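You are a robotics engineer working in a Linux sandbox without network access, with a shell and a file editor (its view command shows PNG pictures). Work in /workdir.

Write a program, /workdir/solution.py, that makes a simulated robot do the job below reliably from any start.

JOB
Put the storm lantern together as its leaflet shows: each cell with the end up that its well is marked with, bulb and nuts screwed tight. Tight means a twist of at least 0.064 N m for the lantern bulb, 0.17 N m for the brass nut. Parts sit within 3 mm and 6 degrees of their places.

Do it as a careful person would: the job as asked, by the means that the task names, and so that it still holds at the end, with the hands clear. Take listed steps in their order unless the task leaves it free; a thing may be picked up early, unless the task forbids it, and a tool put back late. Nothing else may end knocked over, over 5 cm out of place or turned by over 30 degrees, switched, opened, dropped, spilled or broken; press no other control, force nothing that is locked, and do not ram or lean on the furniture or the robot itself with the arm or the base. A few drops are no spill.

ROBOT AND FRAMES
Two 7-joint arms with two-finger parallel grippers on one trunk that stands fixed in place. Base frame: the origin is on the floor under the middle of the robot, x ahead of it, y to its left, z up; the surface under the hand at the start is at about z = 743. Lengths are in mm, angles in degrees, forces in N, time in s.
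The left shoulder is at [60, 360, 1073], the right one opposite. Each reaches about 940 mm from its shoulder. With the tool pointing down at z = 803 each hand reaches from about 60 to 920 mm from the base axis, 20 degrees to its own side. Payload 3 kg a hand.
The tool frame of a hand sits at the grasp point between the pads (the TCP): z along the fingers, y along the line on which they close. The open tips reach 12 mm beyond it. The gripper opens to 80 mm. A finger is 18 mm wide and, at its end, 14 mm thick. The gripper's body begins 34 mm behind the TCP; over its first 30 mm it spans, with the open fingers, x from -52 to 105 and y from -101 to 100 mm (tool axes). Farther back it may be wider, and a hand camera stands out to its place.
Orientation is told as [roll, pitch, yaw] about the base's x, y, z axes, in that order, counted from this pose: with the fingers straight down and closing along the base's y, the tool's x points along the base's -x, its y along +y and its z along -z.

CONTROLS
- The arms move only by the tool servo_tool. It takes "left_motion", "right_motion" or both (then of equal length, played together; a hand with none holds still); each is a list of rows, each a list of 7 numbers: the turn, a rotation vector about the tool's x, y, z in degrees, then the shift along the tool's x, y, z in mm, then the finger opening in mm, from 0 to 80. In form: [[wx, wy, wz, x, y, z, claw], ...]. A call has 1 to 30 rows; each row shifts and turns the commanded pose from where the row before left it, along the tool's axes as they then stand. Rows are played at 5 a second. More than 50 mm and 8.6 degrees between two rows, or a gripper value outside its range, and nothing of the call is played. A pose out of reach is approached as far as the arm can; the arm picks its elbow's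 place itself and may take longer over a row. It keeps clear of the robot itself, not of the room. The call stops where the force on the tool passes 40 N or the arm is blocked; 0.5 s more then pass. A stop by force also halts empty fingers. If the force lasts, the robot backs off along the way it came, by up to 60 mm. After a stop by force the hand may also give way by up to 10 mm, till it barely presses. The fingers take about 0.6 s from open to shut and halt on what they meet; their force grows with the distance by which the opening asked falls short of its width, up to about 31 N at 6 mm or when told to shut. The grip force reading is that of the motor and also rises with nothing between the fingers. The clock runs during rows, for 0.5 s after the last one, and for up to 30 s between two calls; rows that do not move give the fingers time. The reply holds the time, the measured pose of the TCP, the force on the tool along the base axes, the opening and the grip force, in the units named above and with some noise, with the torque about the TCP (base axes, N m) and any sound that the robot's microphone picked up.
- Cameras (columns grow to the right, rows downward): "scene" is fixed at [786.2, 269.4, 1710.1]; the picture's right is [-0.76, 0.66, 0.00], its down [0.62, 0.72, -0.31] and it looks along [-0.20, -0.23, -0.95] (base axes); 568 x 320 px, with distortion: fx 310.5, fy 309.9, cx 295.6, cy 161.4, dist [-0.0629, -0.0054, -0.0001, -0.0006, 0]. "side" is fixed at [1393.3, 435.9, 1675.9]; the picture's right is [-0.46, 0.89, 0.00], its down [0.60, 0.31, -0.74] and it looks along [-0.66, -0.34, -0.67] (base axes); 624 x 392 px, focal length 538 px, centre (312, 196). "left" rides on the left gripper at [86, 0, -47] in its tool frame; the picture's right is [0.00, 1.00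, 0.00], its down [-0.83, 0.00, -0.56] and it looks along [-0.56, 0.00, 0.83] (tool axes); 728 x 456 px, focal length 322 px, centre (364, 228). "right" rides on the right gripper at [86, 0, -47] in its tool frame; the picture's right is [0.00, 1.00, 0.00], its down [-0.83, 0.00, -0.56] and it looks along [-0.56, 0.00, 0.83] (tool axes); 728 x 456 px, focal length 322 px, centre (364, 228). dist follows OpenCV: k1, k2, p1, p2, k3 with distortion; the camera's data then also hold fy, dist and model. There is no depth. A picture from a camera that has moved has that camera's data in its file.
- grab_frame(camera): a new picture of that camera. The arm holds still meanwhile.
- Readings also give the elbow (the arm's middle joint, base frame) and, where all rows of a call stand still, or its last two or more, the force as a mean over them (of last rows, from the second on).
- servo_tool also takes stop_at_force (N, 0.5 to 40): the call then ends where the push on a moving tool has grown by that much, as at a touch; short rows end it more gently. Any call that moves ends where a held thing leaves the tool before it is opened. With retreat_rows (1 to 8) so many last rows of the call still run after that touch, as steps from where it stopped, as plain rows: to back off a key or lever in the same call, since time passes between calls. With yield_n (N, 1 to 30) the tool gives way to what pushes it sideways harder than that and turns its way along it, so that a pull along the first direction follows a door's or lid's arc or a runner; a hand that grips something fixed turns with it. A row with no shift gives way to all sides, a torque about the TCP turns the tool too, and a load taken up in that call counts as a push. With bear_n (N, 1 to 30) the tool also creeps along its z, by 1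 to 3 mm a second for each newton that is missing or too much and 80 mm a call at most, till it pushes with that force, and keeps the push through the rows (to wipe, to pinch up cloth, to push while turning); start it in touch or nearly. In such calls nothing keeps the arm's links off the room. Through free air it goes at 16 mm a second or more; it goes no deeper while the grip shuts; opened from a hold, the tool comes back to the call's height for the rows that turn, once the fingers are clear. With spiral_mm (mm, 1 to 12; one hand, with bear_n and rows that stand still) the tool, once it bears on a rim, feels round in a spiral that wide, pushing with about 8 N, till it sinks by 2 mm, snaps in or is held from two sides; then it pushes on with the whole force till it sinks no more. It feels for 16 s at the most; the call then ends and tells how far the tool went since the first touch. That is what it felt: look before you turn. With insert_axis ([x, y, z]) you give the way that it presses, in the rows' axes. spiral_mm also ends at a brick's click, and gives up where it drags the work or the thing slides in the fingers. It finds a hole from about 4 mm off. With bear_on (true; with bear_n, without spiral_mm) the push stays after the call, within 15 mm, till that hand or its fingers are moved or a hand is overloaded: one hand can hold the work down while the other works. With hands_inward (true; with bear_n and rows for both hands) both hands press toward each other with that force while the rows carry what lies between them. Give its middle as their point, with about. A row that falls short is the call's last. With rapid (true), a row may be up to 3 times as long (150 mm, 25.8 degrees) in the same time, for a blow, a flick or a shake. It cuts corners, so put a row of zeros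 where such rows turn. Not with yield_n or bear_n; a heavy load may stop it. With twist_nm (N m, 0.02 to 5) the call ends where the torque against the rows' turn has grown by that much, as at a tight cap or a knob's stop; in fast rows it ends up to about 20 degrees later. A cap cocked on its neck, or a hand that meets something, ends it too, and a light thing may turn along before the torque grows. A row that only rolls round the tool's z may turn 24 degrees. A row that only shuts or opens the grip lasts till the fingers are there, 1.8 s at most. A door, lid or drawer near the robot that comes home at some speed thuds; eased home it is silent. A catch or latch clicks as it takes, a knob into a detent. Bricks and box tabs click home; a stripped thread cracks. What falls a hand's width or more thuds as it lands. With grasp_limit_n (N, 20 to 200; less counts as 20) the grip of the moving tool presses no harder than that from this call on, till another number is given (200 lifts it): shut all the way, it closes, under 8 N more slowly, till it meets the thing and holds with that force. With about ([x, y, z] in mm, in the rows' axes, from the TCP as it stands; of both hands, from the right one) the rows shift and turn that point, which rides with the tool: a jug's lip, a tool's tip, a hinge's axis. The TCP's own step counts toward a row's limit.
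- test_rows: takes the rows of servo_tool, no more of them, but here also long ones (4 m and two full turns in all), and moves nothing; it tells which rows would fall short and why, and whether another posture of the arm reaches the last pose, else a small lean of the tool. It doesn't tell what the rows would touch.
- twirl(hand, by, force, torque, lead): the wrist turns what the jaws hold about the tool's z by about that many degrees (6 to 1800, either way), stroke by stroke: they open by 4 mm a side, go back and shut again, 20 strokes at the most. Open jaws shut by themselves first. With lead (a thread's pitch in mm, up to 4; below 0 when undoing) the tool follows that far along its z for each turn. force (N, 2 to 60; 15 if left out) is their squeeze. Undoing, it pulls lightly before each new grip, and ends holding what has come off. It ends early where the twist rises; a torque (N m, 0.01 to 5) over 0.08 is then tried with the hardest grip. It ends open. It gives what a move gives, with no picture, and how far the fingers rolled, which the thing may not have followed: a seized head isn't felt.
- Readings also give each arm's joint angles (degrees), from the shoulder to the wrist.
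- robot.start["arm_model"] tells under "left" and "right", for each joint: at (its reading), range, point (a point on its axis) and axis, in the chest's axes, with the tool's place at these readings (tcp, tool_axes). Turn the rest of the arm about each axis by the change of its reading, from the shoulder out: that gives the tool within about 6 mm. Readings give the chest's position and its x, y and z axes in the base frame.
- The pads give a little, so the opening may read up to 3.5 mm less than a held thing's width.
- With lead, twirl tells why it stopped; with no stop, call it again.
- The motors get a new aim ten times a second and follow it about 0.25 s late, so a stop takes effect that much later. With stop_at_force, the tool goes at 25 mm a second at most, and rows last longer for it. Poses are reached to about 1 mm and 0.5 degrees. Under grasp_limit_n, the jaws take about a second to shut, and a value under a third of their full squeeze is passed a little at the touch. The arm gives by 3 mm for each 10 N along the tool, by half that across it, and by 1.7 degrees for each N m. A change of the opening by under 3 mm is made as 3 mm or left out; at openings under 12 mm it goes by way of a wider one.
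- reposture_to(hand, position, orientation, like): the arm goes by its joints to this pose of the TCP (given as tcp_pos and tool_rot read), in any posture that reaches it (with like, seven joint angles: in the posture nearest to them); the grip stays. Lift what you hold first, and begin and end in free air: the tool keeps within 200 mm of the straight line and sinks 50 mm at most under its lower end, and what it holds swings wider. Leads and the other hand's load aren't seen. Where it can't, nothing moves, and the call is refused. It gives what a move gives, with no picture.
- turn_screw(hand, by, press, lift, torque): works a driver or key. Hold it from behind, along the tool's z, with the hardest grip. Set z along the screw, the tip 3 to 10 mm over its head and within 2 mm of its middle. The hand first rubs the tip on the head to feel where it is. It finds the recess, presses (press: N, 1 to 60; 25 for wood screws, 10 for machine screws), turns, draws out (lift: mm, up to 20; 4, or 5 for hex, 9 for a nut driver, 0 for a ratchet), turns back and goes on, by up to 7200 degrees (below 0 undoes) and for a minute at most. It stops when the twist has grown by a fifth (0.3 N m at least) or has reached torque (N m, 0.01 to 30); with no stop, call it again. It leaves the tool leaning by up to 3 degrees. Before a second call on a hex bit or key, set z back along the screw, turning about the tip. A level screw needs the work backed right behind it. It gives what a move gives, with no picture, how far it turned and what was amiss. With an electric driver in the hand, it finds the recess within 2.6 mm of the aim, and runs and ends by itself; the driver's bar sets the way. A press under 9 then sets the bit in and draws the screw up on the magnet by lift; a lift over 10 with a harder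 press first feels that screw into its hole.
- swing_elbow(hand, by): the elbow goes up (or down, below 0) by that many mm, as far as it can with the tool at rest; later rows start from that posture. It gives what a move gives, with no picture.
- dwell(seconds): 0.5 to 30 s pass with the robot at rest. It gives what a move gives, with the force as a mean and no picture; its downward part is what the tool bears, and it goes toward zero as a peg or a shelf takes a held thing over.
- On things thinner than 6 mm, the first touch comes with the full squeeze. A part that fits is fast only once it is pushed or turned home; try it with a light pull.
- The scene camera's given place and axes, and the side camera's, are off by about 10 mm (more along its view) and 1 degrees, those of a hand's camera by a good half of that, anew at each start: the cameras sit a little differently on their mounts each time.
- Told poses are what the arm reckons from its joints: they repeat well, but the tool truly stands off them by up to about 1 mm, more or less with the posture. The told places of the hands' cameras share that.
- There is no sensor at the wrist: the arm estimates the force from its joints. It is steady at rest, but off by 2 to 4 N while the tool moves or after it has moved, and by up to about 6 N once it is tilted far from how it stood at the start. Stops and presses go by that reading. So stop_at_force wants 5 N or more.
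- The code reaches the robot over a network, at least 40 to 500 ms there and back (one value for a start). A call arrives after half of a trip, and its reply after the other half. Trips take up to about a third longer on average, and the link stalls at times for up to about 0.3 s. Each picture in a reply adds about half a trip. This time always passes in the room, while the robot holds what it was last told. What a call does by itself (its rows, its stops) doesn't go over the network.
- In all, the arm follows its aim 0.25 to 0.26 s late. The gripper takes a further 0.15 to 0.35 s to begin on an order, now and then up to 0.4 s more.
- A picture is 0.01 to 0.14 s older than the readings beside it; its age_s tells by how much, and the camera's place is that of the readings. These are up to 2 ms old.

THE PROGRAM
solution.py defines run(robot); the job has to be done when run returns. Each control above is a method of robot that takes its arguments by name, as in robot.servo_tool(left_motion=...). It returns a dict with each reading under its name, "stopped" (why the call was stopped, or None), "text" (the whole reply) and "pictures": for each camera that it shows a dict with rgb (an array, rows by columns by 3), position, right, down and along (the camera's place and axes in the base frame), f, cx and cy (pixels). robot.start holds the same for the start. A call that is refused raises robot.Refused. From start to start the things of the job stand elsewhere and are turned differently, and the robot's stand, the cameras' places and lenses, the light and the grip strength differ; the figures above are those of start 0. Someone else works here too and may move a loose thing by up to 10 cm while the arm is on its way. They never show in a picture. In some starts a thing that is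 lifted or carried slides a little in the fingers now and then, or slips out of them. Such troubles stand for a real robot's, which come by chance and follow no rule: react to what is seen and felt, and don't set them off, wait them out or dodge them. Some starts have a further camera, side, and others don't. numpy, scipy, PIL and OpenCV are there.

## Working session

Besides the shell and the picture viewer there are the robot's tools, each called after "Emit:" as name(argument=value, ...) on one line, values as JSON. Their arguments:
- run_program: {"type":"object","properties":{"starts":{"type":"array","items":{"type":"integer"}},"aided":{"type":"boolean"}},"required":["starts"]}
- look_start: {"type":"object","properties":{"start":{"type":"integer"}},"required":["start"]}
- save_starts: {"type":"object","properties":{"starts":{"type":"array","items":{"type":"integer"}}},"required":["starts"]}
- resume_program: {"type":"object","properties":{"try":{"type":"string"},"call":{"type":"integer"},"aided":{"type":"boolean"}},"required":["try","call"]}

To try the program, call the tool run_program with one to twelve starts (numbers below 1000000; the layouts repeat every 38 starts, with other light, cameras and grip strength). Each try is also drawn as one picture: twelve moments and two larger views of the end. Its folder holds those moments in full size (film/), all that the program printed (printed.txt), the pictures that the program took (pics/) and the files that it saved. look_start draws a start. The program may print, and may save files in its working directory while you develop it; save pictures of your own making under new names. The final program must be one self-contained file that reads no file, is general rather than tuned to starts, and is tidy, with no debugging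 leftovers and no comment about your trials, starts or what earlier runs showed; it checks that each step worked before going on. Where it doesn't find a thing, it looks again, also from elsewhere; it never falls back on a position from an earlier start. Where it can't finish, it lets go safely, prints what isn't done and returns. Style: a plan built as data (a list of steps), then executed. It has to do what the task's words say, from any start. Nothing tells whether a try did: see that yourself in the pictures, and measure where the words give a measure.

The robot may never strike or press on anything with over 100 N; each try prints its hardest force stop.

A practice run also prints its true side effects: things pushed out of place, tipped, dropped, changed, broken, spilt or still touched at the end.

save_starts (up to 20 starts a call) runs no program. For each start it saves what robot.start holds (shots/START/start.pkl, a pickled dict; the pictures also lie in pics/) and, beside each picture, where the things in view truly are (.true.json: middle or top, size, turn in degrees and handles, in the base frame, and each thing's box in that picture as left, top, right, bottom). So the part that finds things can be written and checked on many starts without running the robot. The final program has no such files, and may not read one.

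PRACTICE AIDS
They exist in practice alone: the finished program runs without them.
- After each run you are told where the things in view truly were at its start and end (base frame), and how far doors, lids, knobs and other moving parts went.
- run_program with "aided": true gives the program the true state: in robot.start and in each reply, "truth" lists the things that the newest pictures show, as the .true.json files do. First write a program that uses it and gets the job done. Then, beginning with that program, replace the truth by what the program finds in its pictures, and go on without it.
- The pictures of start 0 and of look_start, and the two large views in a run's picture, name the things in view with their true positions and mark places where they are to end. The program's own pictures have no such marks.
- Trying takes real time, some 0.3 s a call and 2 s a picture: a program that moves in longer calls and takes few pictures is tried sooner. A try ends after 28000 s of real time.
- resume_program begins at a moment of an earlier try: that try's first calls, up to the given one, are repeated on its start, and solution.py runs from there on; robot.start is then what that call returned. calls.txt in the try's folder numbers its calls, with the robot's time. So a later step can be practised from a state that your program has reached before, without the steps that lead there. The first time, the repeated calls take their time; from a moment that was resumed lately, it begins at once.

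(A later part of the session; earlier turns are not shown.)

```bash
cd /workdir/dev; cat p0_head.py p1_geom.py p2_shapes.py p2_parts.py
```

```text
"""Assemble the storm lantern as its leaflet shows.

Lengths are in mm and angles in degrees. A pose is a 4 x 4 matrix; a part's own frame
lies in the middle of its underside, with z up and x along the line of the rods.
"""
from contextlib import contextmanager
from dataclasses import dataclass
from functools import lru_cache, partial
from itertools import product

import cv2
import numpy as np
from scipy.spatial import ConvexHull, cKDTree
from scipy.spatial.transform import Rotation


# ---------------------------------------------------------------- geometry

X, Y, Z = np.eye(3)
inverse = np.linalg.inv


def unit(v):
    v = np.asarray(v, float)
    return v / np.maximum(np.linalg.norm(v, axis=-1, keepdims=True), 1e-9)


def shift(*offset):
    pose = np.eye(4)
    pose[:3, 3] = np.hstack(offset)
    return pose


def turn(rotation_vector):
    pose = np.eye(4)
    pose[:3, :3] = cv2.Rodrigues(np.radians(np.asarray(rotation_vector, float)))[0]
    return pose


def apply(pose, points):
    return np.asarray(points, float) @ pose[:3, :3].T + pose[:3, 3]


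def turn_between(a, b):
    """Rotation vector, in the axes of a, that turns a into b."""
    return Rotation.from_matrix(a[:3, :3].T @ b[:3, :3]).as_rotvec(degrees=True)


def distance(a, b):
    return float(np.linalg.norm(a[:3, 3] - b[:3, 3]))


def bearing(v):
    return float(np.degrees(np.arctan2(v[1], v[0])))


def heading(angle):
    return np.array([np.cos(np.radians(angle)), np.sin(np.radians(angle)), 0.0])


def angle_between(u, v):
    return float(np.degrees(np.arccos(np.clip(unit(u) @ unit(v), -1, 1))))


def wrap(angle, period=360):
    return (angle + period / 2) % period - period / 2


def moved(pose, offset):
    """The pose shifted along the base axes."""
    return shift(offset) @ pose


def at_height(pose, z):
    return moved(pose, (z - pose[2, 3]) * Z)


def between(a, b, share):
    return moved(a @ turn(share * turn_between(a, b)), share * (b - a)[:3, 3])


def upright(pose, z):
    """The pose, stood level at a height."""
    return shift(pose[:2, 3], z) @ turn(bearing(pose[:3, 0]) * Z)


def spun_like(pose, like):
    """The pose, spun about its own z so that its y axis comes as near as it can to that of `like`."""
    return pose @ turn((bearing(like[:3, 1] @ pose[:3, :3]) - 90) * Z)


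def downward(yaw, lean=0.0, toward=None):
    """Tool pointing down with its camera facing `yaw`; the fingers lean to `toward`."""
    axis = -heading((yaw if toward is None else toward) + 90)
    return turn(lean * axis) @ turn(yaw * Z) @ turn(180 * Y)

# ---------------------------------------------------------------- shapes

RAY_STEPS = np.r_[1, 2, 3.5, 6, 9:170:4]


class Body:
    """A profile of (radius, height), bottom up, swept round an upright axis or a rectangle.

    `sharp` lists the profile's corners that show as lines; the rest show only as an outline.
    """

    def __init__(self, profile, sharp=(), at=(0, 0), core=(0, 0), hollow=False, outlined=True):
        self.profile = np.array(profile, float)
        self.at, self.core = np.array(at, float), np.array(core, float)
        self.hollow, self.outlined = hollow, outlined and not hollow
        rings = [self.ring(*corner) for corner in self.profile]
        self.points = np.concatenate([points for points, _ in rings])
        self.outward = np.concatenate([outward for _, outward in rings])
        self.corner = np.concatenate([np.full(len(points), k) for k, (points, _) in enumerate(rings)])
        self.sharp = np.isin(self.corner, sharp)

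    def ring(self, radius, height, spacing=2.0):
        points, outward = [], []
        count = max(3, int(radius * np.pi / 2 / spacing))
        for quarter, signs in enumerate(((1, 1), (-1, 1), (-1, -1), (1, -1))):
            middle = np.r_[self.at + self.core * signs, height]
            arc = [heading(90 * (quarter + (k + 0.5) / count)) for k in range(count)]
            side, ahead = heading(90 * quarter + 90), heading(90 * quarter + 180)
            flat = np.arange(spacing / 2, 2 * self.core[quarter % 2], spacing)
            points += [middle + radius * way for way in arc] + [middle + radius * side + s * ahead for s in flat]
            outward += arc + [side] * len(flat)
        return np.array(points), np.array(outward)

    def skin(self):
        """Points all over the top and the sides."""
        line = np.vstack([(0, self.profile[-1, 1]), self.profile[::-1]])
        rings = [self.ring(*corner)[0] for a, b in zip(line, line[1:])
                 for corner in np.linspace(b, a, int(np.linalg.norm(a - b) / 4) + 2)]
        xs, ys = np.meshgrid(*[np.arange(-half, half + 1, 4) for half in self.core])
        top = np.c_[xs.ravel(), ys.ravel(), np.zeros(xs.size)] + np.r_[self.at, self.profile[-1, 1]]
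        return np.concatenate(rings + [top])

    def edges(self, eye):
        """Points and directions of the lines that the body would show from `eye`."""
        keep = self.sharp
        walls = []
        if self.outlined:
            rise = np.diff(np.vstack([self.profile[0] - (1, 0), self.profile, self.profile[-1] - (1, 0)]), axis=0)
            ray = eye - self.points
            level = np.einsum('ij,ij->i', ray, self.outward)
            below, above = (rise[k, 1] * level - rise[k, 0] * ray[:, 2] > 0 for k in (self.corner, self.corner + 1))
            keep = keep | (below != above)
            walls = [] if self.core.any() else self.walls(eye)
        lines = [(self.points[keep], np.cross(Z, self.outward[keep]))] + walls
        return np.concatenate([p for p, _ in lines]), np.concatenate([t for _, t in lines])

    def walls(self, eye, spacing=2.0):
        lines, away = [], eye[:2] - self.at
        for (r0, z0), (r1, z1) in zip(self.profile, self.profile[1:]):
            cosine = (r0 - (r1 - r0) / max(z1 - z0, 1e-6) * (z0 - eye[2])) / max(np.hypot(*away), 1e-6)
            if z1 > z0 and abs(cosine) < 0.98:
                for sign in (1, -1):
                    way = heading(bearing(away) + sign * np.degrees(np.arccos(cosine)))
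                    a, b = np.r_[self.at, z0] + r0 * way, np.r_[self.at, z1] + r1 * way
                    count = max(1, int(np.linalg.norm(b - a) / spacing))
                    share = (np.arange(count)[:, None] + 0.5) / count
                    lines.append((a + share * (b - a), np.tile(unit(b - a), (count, 1))))
        return lines

    def contains(self, points, margin):
        flat = np.maximum(np.abs(points[..., :2] - self.at) - self.core, 0)
        radius = np.interp(points[..., 2], self.profile[:, 1], self.profile[:, 0])
        return ((np.hypot(flat[..., 0], flat[..., 1]) < radius - margin)
                & (points[..., 2] > self.profile[0, 1] + margin) & (points[..., 2] < self.profile[-1, 1] - margin))


class Shape:
    """The look of a part: its bodies less its hollows."""

    def __init__(self, *bodies, clear=False):
        self.bodies, self.clear = bodies, clear
        skin = np.concatenate([body.skin() for body in bodies if not body.hollow])
        skin = skin[~self.contains(skin, 0.5)]
        for body in bodies:
            skin = skin[~body.contains(skin, -0.1)] if body.hollow else skin
        self.cloud = skin[np.unique((skin / 3).round(), axis=0, return_index=True)[1]]
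        self.low, self.high = skin.min(axis=0), skin.max(axis=0)
        self.height = self.high[2]

    def contains(self, points, margin=0.15):
        inside = np.zeros(points.shape[:-1], bool)
        for body in self.bodies:
            inside = inside & ~body.contains(points, -margin) if body.hollow else inside | body.contains(points, margin)
        return inside

    def hides(self, points, eye, margin=0.15):
        if self.clear or not len(points):
            return np.zeros(len(points), bool)
        rays = points[:, None] + unit(eye - points)[:, None] * RAY_STEPS[:, None]
        hit = ((rays > self.low) & (rays < self.high)).all(axis=2)
        hit[hit] = self.contains(rays[hit], margin)
        return hit.any(axis=1)

    def edges(self, eye):
        lines = [body.edges(eye) for body in self.bodies]
        points, tangents = np.concatenate([p for p, _ in lines]), np.concatenate([t for _, t in lines])
        seen = ~self.hides(points, eye)
        return points[seen], tangents[seen]


def ears(bottom, top):
    return [body for side in (1, -1) for body in (
        Body([(7.5, bottom), (7.5, top)], sharp=[1], at=(side * 53.5, 0), core=(10, 1.4)),
        Body([(3.3, bottom), (3.3, top)], sharp=[1], at=(side * ROD_X, 0), hollow=True))]


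TABLE = 743.0
ROD_X, ROD_TOP, WELL_XY, DECK = 62.0, 172.0, 23.0, 48.0
GLOBE_SEAT, HOOD_SEAT = 73.4, 143.4
CORNERS = ((1, 1), (-1, 1), (-1, -1), (1, -1))
BASE = Shape(
    Body([(18.3, 1), (18.3, DECK)], sharp=[1], core=(31.6, 31.6)),
    *[Body([(16.95, 8), (16.95, DECK)], sharp=[1], at=np.multiply(c, WELL_XY), hollow=True) for c in CORNERS],
    *[Body([(2.8, 23), (2.8, 150), (2.95, 151), (2.95, 170.4), (2, ROD_TOP)], sharp=[4], at=(x, 0))
      for x in (ROD_X, -ROD_X)],
    *[Body([(1, 0), (1, 20)], at=(x, 0), core=(9, 8), outlined=False) for x in (60, -60)])
LID = Shape(
    Body([(18.3, 0), (18.3, 25.4)], sharp=[1], core=(31.5, 31.5)), *ears(0, 7.7),
    Body([(25.2, 25.4), (25.2, 29.5)], sharp=[0]), Body([(23.7, 25.4), (23.7, 29.5)], sharp=[0, 1], hollow=True),
    Body([(13.1, 25.4), (13.1, 43.9)], sharp=[0, 1]), Body([(7.2, 30), (7.2, 43.9)], sharp=[1], hollow=True))
HOOD = Shape(
    Body([(49.9, 6), (49.9, 11), (15, 24)]), *ears(6.5, 10.7),
    Body([(4, 24), (4, 54)], core=(14, 0.1), outlined=False))
CELL = Shape(Body([(13.6, 0), (15.6, 0.01), (16.2, 0.6), (16.2, 41.2), (16.2, 59.4), (15.6, 60), (12.9, 60.01)],
                  sharp=[0, 3, 6]))
CONE = Shape(
    Body([(21.4, 0), (22, 4.4), (22, 8.6), (16.4, 17.2)], sharp=[3]),
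    Body([(13.4, 0.8), (13.4, 17.2)], sharp=[0, 1], hollow=True))
GLOBE = Shape(
    Body([(29.25, 0), (29.25, 76)], sharp=[1]), Body([(26.8, 0), (26.8, 76)], sharp=[0, 1], hollow=True), clear=True)
BULB = Shape(Body([(6.6, 0), (6.6, 12), (10.8, 12.01), (15.1, 16.2), (15.1, 42.2), (12.1, 51), (6.2, 56.1), (1, 57.5)],
                  sharp=[0, 1, 2]))
NUT = Shape(
    Body([(7.7, 0), (7.7, 6.2), (12.1, 6.21), (12.1, 15), (11.2, 16.1)]),
    Body([(2.8, 0), (2.8, 16.1)], sharp=[1], hollow=True))
STAND = Shape(Body([(12, 0), (12, 16)], sharp=[1]), Body([(7.5, 0), (7.5, 16)], sharp=[1], hollow=True))


@dataclass
class Colour:
    """Logarithms of ratios in a picture."""
    red: np.ndarray         # red to green
    blue: np.ndarray        # blue to green
    light: np.ndarray       # green to that of the table nearby
    warmth: np.ndarray      # red to green, against the same of the table nearby

    def green(self):
        return self.red < -0.13

    def yellow(self):
        return (self.blue < -0.42) & (self.red > -0.05) & (self.light > -1)

    def navy(self):
        return (self.blue > -0.05) & (self.red < 0.03)

    def white(self):
        return (self.light > 0.1) & (np.abs(self.red) < 0.15) & (self.blue > -0.22)

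    def shade(self):
        return (self.light < -0.3) & (self.red > -0.15)

    def plain(self):
        return (np.abs(self.light) < 0.45) & (self.red > -0.15) & (self.blue > -0.45)

    def glassy(self):
        return (self.warmth < -0.02) & (self.warmth > -0.13) & (np.abs(self.light) < 0.4)


def circle(radius, height):
    return np.array([radius * heading(angle) + height * Z for angle in range(0, 360, 30)])


def hold_at(height, pitch, roll=0.0, twist=0.0):
    """A part's pose in the tool frame: gripped at a height on its axis, the tool pitched away from that axis."""
    return inverse(shift(0, 0, height) @ turn(roll * Z) @ turn((180 + pitch) * Y) @ turn(twist * Z))


def holds(width, *grips, rolls=range(0, 360, 15), twist=0):
    """(hold, width between the pads) for each (height, pitch) and each roll about the part's axis."""
    return [(hold_at(height, signed, roll, twist), width)
            for height, pitch in grips for roll in rolls for signed in sorted({pitch, -pitch % 360})]


@dataclass(eq=False)
class Kind:
    """What a sort of part looks like, how it may rest, and where it can be gripped."""
    name: str
    shape: Shape
    count: int
    colours: list
    holds: list
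    tilts: tuple = (0,)         # of its axis at rest on the table; the usual one first
    round: bool = True
    least_score: float = 0.45

    def resting(self, tilt):
        """Its pose on a table at the origin."""
        pose = turn(tilt * Y) @ shift(0, 0, -self.shape.height / 2)
        return moved(pose, -apply(pose, self.shape.cloud)[:, 2].min() * Z)


KINDS = {kind.name: kind for kind in (
    Kind('base', BASE, 1, [(Colour.green, circle(46, DECK + 0.1))],
         holds(36, (DECK - 2, 0), rolls=(45, 135, 225, 315)), round=False),
    Kind('battery lid', LID, 1, [(Colour.green, circle(40, 25.5)), (Colour.white, circle(10, 44))],
         holds(26.2, (45.5, 0), (47, 15), (48, 30), (48, 42), rolls=range(0, 360, 5)), round=False),
    Kind('hood', HOOD, 1, [(Colour.green, circle(40, 15))],
         holds(8, (48, 0), (48, 15), (48, 30), (48, 42), rolls=(0, 180))
         + holds(36, (42, 15), (42, 30), (42, 42), rolls=(90, 270)), round=False),
    Kind('globe', GLOBE, 1, [(Colour.glassy, circle(27, 15)), (Colour.glassy, circle(27, 40))],
         holds(58.5, (68, 0), (66, 15), (64, 30), (62, 42), (20, 90), (8, 180)), tilts=(0, 90), least_score=0.37),
    Kind('cell', CELL, 4,
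         [(Colour.yellow, circle(14.5, 60.1)), (Colour.yellow, circle(16.3, 45)), (Colour.navy, circle(16.3, 22))],
         holds(32.4, (55, 0), (52, 15), (50, 30), (49, 42), (47, 55), (44, 90), (16, 90), (5, 180))
         + holds(61, (30.5, 90), twist=90), tilts=(0, 90, 180, 10)),
    Kind('bulb', BULB, 1, [(Colour.white, circle(15.2, 35)), (Colour.white, circle(12.3, 51))],
         holds(30.2, (47, 0), (19, 90), (19, 105), (19, 120), (19, 75))
         + holds(57.5, (28.7, 90), twist=90) + holds(57.5, (28.7, 90), twist=-90), tilts=(90,)),
    Kind('reflector cone', CONE, 1, [(Colour.shade, circle(7, 1)), (Colour.plain, circle(19.5, 13))],
         holds(44, (13.5, 0), (15, 15), (16, 30), (16, 42), (3, 180)), tilts=(0, 180), least_score=0.35),
    Kind('brass nut', NUT, 2, [(Colour.yellow, circle(*spot)) for spot in ((7.5, 16.2), (12.2, 11), (10, 6.1), (5.3, -0.1))],
         holds(24.2, (18, 0), (16, 15), (16, 26), (16, 36), (16, 44), (15, 53), (11, 90), (4, 180)),
         tilts=(0, 180, 40, 75, 14)),
    Kind('bulb stand', STAND, 1, [(Colour.white, circle(9.8, 16.1)), (Colour.shade, circle(3, 8))], holds=[], least_score=0.62))}


@dataclass(eq=False)
class Part:
    kind: Kind
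    pose: np.ndarray
    placed: bool = False
    score: float = 0.0          # how well the last pictures showed it
    sights: int = 0             # how many pictures those were

    @property
    def thing(self):
        return self.kind.shape, self.pose

    @property
    def cloud(self):
        return apply(self.pose, self.kind.shape.cloud)

    @property
    def middle(self):
        return apply(self.pose, (0, 0, min(self.kind.shape.height, 76) / 2))

    @contextmanager
    def supposed_at(self, pose):
        was, self.pose = self.pose, pose
        try:
            yield
        finally:
            self.pose = was

    def overlaps(self, other):
        if np.linalg.norm(self.middle - other.middle) > 160:
            return False
        gaps = cKDTree(other.cloud[:, :2]).query(self.cloud[::3, :2])[0]
        return np.mean(gaps < 3) > 0.3
```

```bash
cd /workdir/dev; cat p2_view.py p2_find.py
```

```text
# ---------------------------------------------------------------- pictures

CAMERA = np.array([85.7, 0.0, -47.0])


def nudge(change):
    """Small change of a pose, given as a turn and a shift."""
    return shift(change[3:]) @ turn(change[:3])


class View:
    """A picture from a hand camera."""

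    def __init__(self, arm, picture):
        self.arm, self.tool, self.width = arm, arm.tool, arm.width
        self.told = shift(apply(arm.tool, CAMERA))
        self.told[:3, :3] = Rotation.from_matrix(np.array([picture[k] for k in ('right', 'down', 'along')]).T).as_matrix()
        self.focal, self.centre = picture['f'], np.array([picture['cx'], picture['cy']]) - 0.5
        self.image = cv2.GaussianBlur(np.asarray(picture['rgb'], np.float32), (0, 0), 0.6)
        self.blockers = []
        self.mask_fingers()

    def mask_fingers(self):
        self.free = np.zeros(self.image.shape[:2], np.uint8)
        self.free[4:-4, 4:-4] = 1
        for box in finger_boxes(self.width):
            outline = self.project(apply(self.tool, box_corners(box, 1.0)))
            cv2.fillConvexPoly(self.free, cv2.convexHull(outline.round().astype(np.int32)), 0)

    @property
    def camera(self):
        return self.told @ nudge(self.arm.mount_error)

    def project(self, points, camera=None):
        local = apply(inverse(self.camera if camera is None else camera), points)
        return self.centre + self.focal * local[..., :2] / np.maximum(local[..., 2:], 1)

    def sample(self, pixels):
        grid = pixels.reshape(len(pixels), -1, 2).astype(np.float32)
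        return cv2.remap(self.image, grid, None, cv2.INTER_CUBIC, borderMode=cv2.BORDER_REPLICATE).reshape(*pixels.shape[:-1], 3)

    def shows(self, points, others=()):
        """Which of the points are in the picture, behind neither the fingers nor other things."""
        columns, rows = np.clip(self.project(points).round(), 0, np.array(self.free.shape[::-1]) - 1).astype(int).T
        seen, eye = self.free[rows, columns] > 0, self.camera[:3, 3]
        for shape, pose in [*others, *self.blockers]:
            back = inverse(pose)
            seen[seen] = ~shape.hides(apply(back, points[seen]), apply(back, eye))
        return seen

    def match(self, things, reach, others=()):
        """Seek the lines of (shape, pose) pairs within `reach` pixels of where they should show."""
        points, tangents = [], []
        for k, (shape, pose) in enumerate(things):
            own, ways = shape.edges(apply(inverse(pose), self.camera[:3, 3]))
            seen = self.shows(apply(pose, own), [*things[:k], *things[k + 1:], *others])
            points.append(apply(pose, own[seen]))
            tangents.append(ways[seen] @ pose[:3, :3].T)
        points, tangents = np.concatenate(points), np.concatenate(tangents)
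        if not len(points):
            return Match(self, points, np.zeros((0, 2)), np.zeros((0, 2)), np.zeros(0))
        pixels = self.project(points)
        along = unit(self.project(points + 0.3 * tangents) - pixels)
        normals = along[:, ::-1] * (1, -1)
        offsets = np.arange(-reach - 1, reach + 1.01, 0.5)
        lines = pixels[:, None] + offsets[:, None] * normals[:, None]
        colours = sum(self.sample(lines + k * along[:, None]) for k in (-1.2, 0, 1.2)) / 3
        slope = np.linalg.norm(colours[:, 2:] - colours[:, :-2], axis=2)
        before, middle, after = slope[:, :-2], slope[:, 1:-1], slope[:, 2:]
        offsets = offsets[2:-2]
        faint = 6 if things[0][0].clear else 12
        worth = np.where((middle >= before) & (middle > after), middle / (middle + faint), 0)
        best = np.argmax(worth * np.exp(-0.5 * (offsets / (0.8 * reach)) ** 2), axis=1)
        a, b, c, strength = (values[np.arange(len(best)), best] for values in (before, middle, after, worth))
        found = offsets[best] + 0.25 * np.clip((a - c) / np.minimum(a - 2 * b + c, -1e-6), -1, 1)
        return Match(self, points, normals, pixels + found[:, None] * normals, np.clip(strength * 1.6 - 0.2, 0, 1))


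@dataclass
class Match:
    """Points in the room, with the lines in a picture that they should lie on."""
    view: View
    points: np.ndarray
    normals: np.ndarray
    pixels: np.ndarray
    strength: np.ndarray

    def misses(self, motion, camera=None):
        return np.einsum('ij,ij->i', self.view.project(apply(motion, self.points), camera) - self.pixels, self.normals)


def solve(misses, strength, start, spread, scale):
    """Robust least squares; each unknown is expected within its `spread` of zero."""
    values, free = np.array(start, float), np.flatnonzero(spread)
    for _ in range(4):
        now = misses(values)
        slopes = np.array([misses(values + 0.01 * np.eye(len(values))[k]) - now for k in free]).T / 0.01
        weighted = slopes.T * (strength / (1 + (now / scale) ** 2) ** 2)
        prior = 1 / np.asarray(spread, float)[free] ** 2
        values[free] -= np.linalg.solve(weighted @ slopes + np.diag(prior), weighted @ now + prior * values[free])
    return values


def fit(things, views, pivot, spread, others=(), reach=6):
    """The motion that lays the things' lines onto the pictures, and the share of the lines found.

    `spread` tells how far they may turn about, and shift along, the axes of `pivot`.
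    """
    def motion(values):
        return pivot @ nudge(values) @ inverse(pivot)

    def misses(values):
        return np.concatenate([match.misses(motion(values) @ inverse(tried)) for match in matches])
    change = np.zeros(6)
    for within in [r for r in (24, 16, 11, 8, 6, 4, 3, 2) if r <= reach]:
        tried = motion(change)
        matches = [view.match([(shape, tried @ pose) for shape, pose in things], within, others) for view in views]
        strength = np.concatenate([match.strength for match in matches])
        if len(strength) < 15:
            return np.eye(4), 0.0
        change = solve(misses, strength, change, spread, within / 2.5)
    return motion(change), float(np.mean(np.minimum(2 * strength, 1) * np.exp(-misses(change) ** 2)))


# ---------------------------------------------------------------- finding things

class Survey:
    """Pictures laid onto level planes over a square of the table."""
    GRID = 2.0

    def __init__(self, views, middle, half):
        self.views, self.corner = views, np.array(middle[:2], float) - half
        self.size = int(2 * half / self.GRID) + 1
        self.levels = {}

    def lines_at(self, height):
        """How strongly, and at which doubled angle, the pictures show a line at each grid point."""
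        if height not in self.levels:
            total, count = np.zeros((2, self.size, self.size), np.float32), 0
            ys, xs = np.mgrid[:self.size, :self.size].astype(np.float32) * self.GRID
            for view in self.views:
                plane = inverse(view.camera) @ shift(self.corner, height)
                local = plane[:3][:, [0, 1, 3]] * (self.GRID, self.GRID, 1)
                lens = np.array([[view.focal, 0, view.centre[0]], [0, view.focal, view.centre[1]], [0, 0, 1]])
                flat, free = (cv2.warpPerspective(image, lens @ local, xs.shape, flags=cv2.INTER_LINEAR | cv2.WARP_INVERSE_MAP)
                              for image in (view.image, view.free))
                eye = (view.camera[:3, 3] - np.r_[self.corner, height]).astype(np.float32)
                steepness = eye[2] ** 2 / ((xs - eye[0]) ** 2 + (ys - eye[1]) ** 2 + eye[2] ** 2)
                ahead = plane[2, 0] * xs + plane[2, 1] * ys + plane[2, 3] > 0
                weight = cv2.erode(free, np.ones((3, 3))) * ahead * np.clip(steepness * 2 - 0.6, 0, 1).astype(np.float32)
                dx, dy = (cv2.Sobel(flat, -1, *order, scale=1 / 8) for order in ((1, 0), (0, 1)))
                xx, yy, xy = (np.einsum('ijk,ijk->ij', a, b) for a, b in ((dx, dx), (dy, dy), (dx, dy)))
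                total += np.array([xx - yy, 2 * xy]) * (weight / (xx + yy + 6))
                count = count + weight
            self.levels[height] = total / (count + 0.25)
        return self.levels[height]

    def candidates(self, shape, rest, yaws, number):
        """The likeliest poses of a shape that lies on the table as `rest` says."""
        points, tangents = shape.edges(apply(inverse(rest), (3, 2, 3000)))
        points, tangents = apply(rest, points), tangents @ rest[:3, :3].T
        low = (np.abs(tangents[:, 2]) < 0.5) & (points[:, 2] < points[:, 2].min() + 110)
        points, tangents = points[low], tangents[low]
        heights = (points[:, 2] / 4).round() * 4
        half = int(np.hypot(points[:, 0], points[:, 1]).max() / self.GRID) + 2
        scores = []
        for yaw in yaws:
            columns, rows = (apply(turn(yaw * Z), points)[:, :2] / self.GRID + half).round().astype(int).T
            angles = 2 * (np.arctan2(tangents[:, 1], tangents[:, 0]) + np.radians(yaw + 90))
            score = 0
            for height in np.unique(heights):
                here = heights == height
                for lines, part in zip(self.lines_at(TABLE + height), (np.cos(angles), np.sin(angles))):
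                    kernel = np.zeros((2 * half + 1,) * 2, np.float32)
                    np.add.at(kernel, (rows[here], columns[here]), part[here] / len(points))
                    score = score + cv2.filter2D(lines, -1, kernel, borderType=cv2.BORDER_CONSTANT)
            scores.append(score)
        scores = np.array(scores)
        best = scores.max(axis=0)
        rows, columns = np.nonzero((best == cv2.dilate(best, np.ones((9, 9)))) & (best > 0.08))
        order = np.argsort(-best[rows, columns])[:number]
        return [shift(self.corner + self.GRID * np.array([columns[k], rows[k]]), TABLE)
                @ turn(yaws[scores[:, rows[k], columns[k]].argmax()] * Z) @ rest for k in order]

    def find(self, kind, tilts, number, known):
        """Parts of a kind that rest at one of the tilts and are none of the known ones, the surest first."""
        found = []
        for tilt in tilts:
            yaws = np.arange(0, 180, 6) if not kind.round else np.arange(0, 360, 12) if tilt % 180 else [0]
            for pose in self.candidates(kind.shape, kind.resting(tilt), yaws, number + 4 + len(known)):
                part = Part(kind, pose)
                if not any(part.overlaps(other) for other in known) and rate(part, self.views, known) > kind.least_score:
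                    belief = (1 if part.sights > 1 else 0.75) * (1 if tilt == kind.tilts[0] else 0.9)
                    found.append((belief * part.score, part))
        parts = []
        for _, part in sorted(found, key=lambda pair: -pair[0]):
            if not any(part.overlaps(other) for other in [*known, *parts]):
                parts.append(part)
        return parts[:number]


def best_views(views, part, others):
    """The nearest pictures of the part, all from the same camera."""
    probes = part.cloud[::max(1, len(part.cloud) // 40)]

    def worth(view):
        ray = view.camera[:3, 3] - part.middle
        return view.shows(probes, others).mean() ** 2 * ray[2] / (ray @ ray)
    ranked = sorted(((worth(view), view) for view in views), key=lambda pair: -pair[0])
    top, first = ranked[0]
    return [view for value, view in ranked if view.arm is first.arm and value >= top / 2][:3]


def rate(part, views, known, reach=6):
    """Fit a part that rests on the table to the pictures; returns how sure it is that it is there."""
    others = [other.thing for other in known if np.linalg.norm(other.middle - part.middle) < 250]
    views = best_views(views, part, others)
    tilt = 0.2 if abs(part.pose[2, 2]) > 0.999 else 6
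    motion, score = fit([part.thing], views, shift(part.middle), (tilt, tilt, 6, 4, 4, 1), others, reach)
    part.pose = spun_like(motion @ part.pose, part.pose) if part.kind.round else motion @ part.pose
    part.score = score * min(1.0, 0.3 + 1.4 * colour_share(part, views, others))
    part.sights = len(views)
    return part.score


def reconsider(part, views, known):
    """Like `rate`, but a round part is tried in each way that it may rest there; the plainer ways are given a lead."""
    kind, spot = part.kind, shift(part.middle[:2], TABLE)
    guesses = [(0.05, part.pose)]
    for tilt in kind.tilts if kind.round else ():
        guesses += [(0.1 * (tilt == 0), spot @ turn(yaw * Z) @ kind.resting(tilt)) for yaw in range(0, 360, 45 if tilt % 180 else 360)]
    tries = [(lead, Part(kind, pose)) for lead, pose in guesses]
    best = max(tries, key=lambda pair: pair[0] + rate(pair[1], views, known))[1]
    part.pose, part.score, part.sights = best.pose, best.score, best.sights
    return part.score


def colour_share(part, views, others):
    """Share of the part's telltale spots that show in the colour they should have."""
    hits = []
    for view in views:
        round_it = np.array([np.r_[part.middle[:2], TABLE] + 50 * heading(a) for a in range(0, 360, 20)])
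        ground = np.log(np.maximum(view.sample(view.project(round_it)), 0) + 3)
        ground_green, ground_red = np.median(ground[:, 1]), np.median(ground[:, 0] - ground[:, 1])
        for test, spots in part.kind.colours:
            spots = apply(part.pose, spots)
            spots = spots[view.shows(spots, [part.thing, *others])]
            if len(spots):
                red, green, blue = np.log(np.maximum(view.sample(view.project(spots)), 0) + 3).T
                hits += list(test(Colour(red - green, blue - green, green - ground_green, red - green - ground_red)))
    return float(np.mean(hits)) if hits else 1.0


def sight_base(view, middle, half, yaws):
    """The base as one picture shows it, allowing for a camera that sits askew; None if it is not there."""
    survey, best, least = Survey([view], middle, half), None, 0.6
    for lift in (0, 12, -12, 24, -24):
        for guess in survey.candidates(BASE, shift(0, 0, lift), yaws, 2):
            for pose in (guess, guess @ turn(90 * Z)):
                motion, score = fit([(BASE, pose)], [view], view.camera, (0.7, 0.7, 2, 6, 6, 10), reach=8)
                if score > least and colour_share(Part(KINDS['base'], motion @ pose), [view], ()) > 0.3:
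                    best, least = motion @ pose, score
        if least > 0.7:
            break
    return best


def calibrate(arm, base, views):
    """Work out from pictures of the base how the camera truly sits on its mount.

    Returns the base's pose as this arm reckons it, and the share of the base's lines that agree.
    """
    def misses(values):
        pose, error = base @ nudge(values[:6]), nudge(values[6:])
        return np.concatenate([match.misses(pose @ inverse(seen), match.view.told @ error) for seen, match in sights])
    sights = []
    for view in views:
        seen = sight_base(view, base[:3, 3], 100, bearing(base[:3, 0]) + np.array([-3, 0, 3]))
        if seen is not None:
            seen = seen if seen[:3, 0] @ base[:3, 0] > 0 else seen @ turn(180 * Z)
            if angle_between(seen[:3, 0], base[:3, 0]) < 10:
                sights.append((seen, view.match([(BASE, seen)], 2)))
    if len(sights) < 4:
        return base, 0.0
    strength = np.concatenate([match.strength for _, match in sights])
    values = np.zeros(12)
    for scale in (100, 10, 3, 1, 0.8):
        values = solve(misses, strength, values, (0.05, 0.05, 10, 20, 20, 2, 1, 1, 1, 6, 6, 10), scale)
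    arm.mount_error = values[6:]
    for view in views:
        view.mask_fingers()
    return base @ nudge(values[:6]), float(np.mean(np.abs(misses(values))[strength > 0.3] < 1))
```

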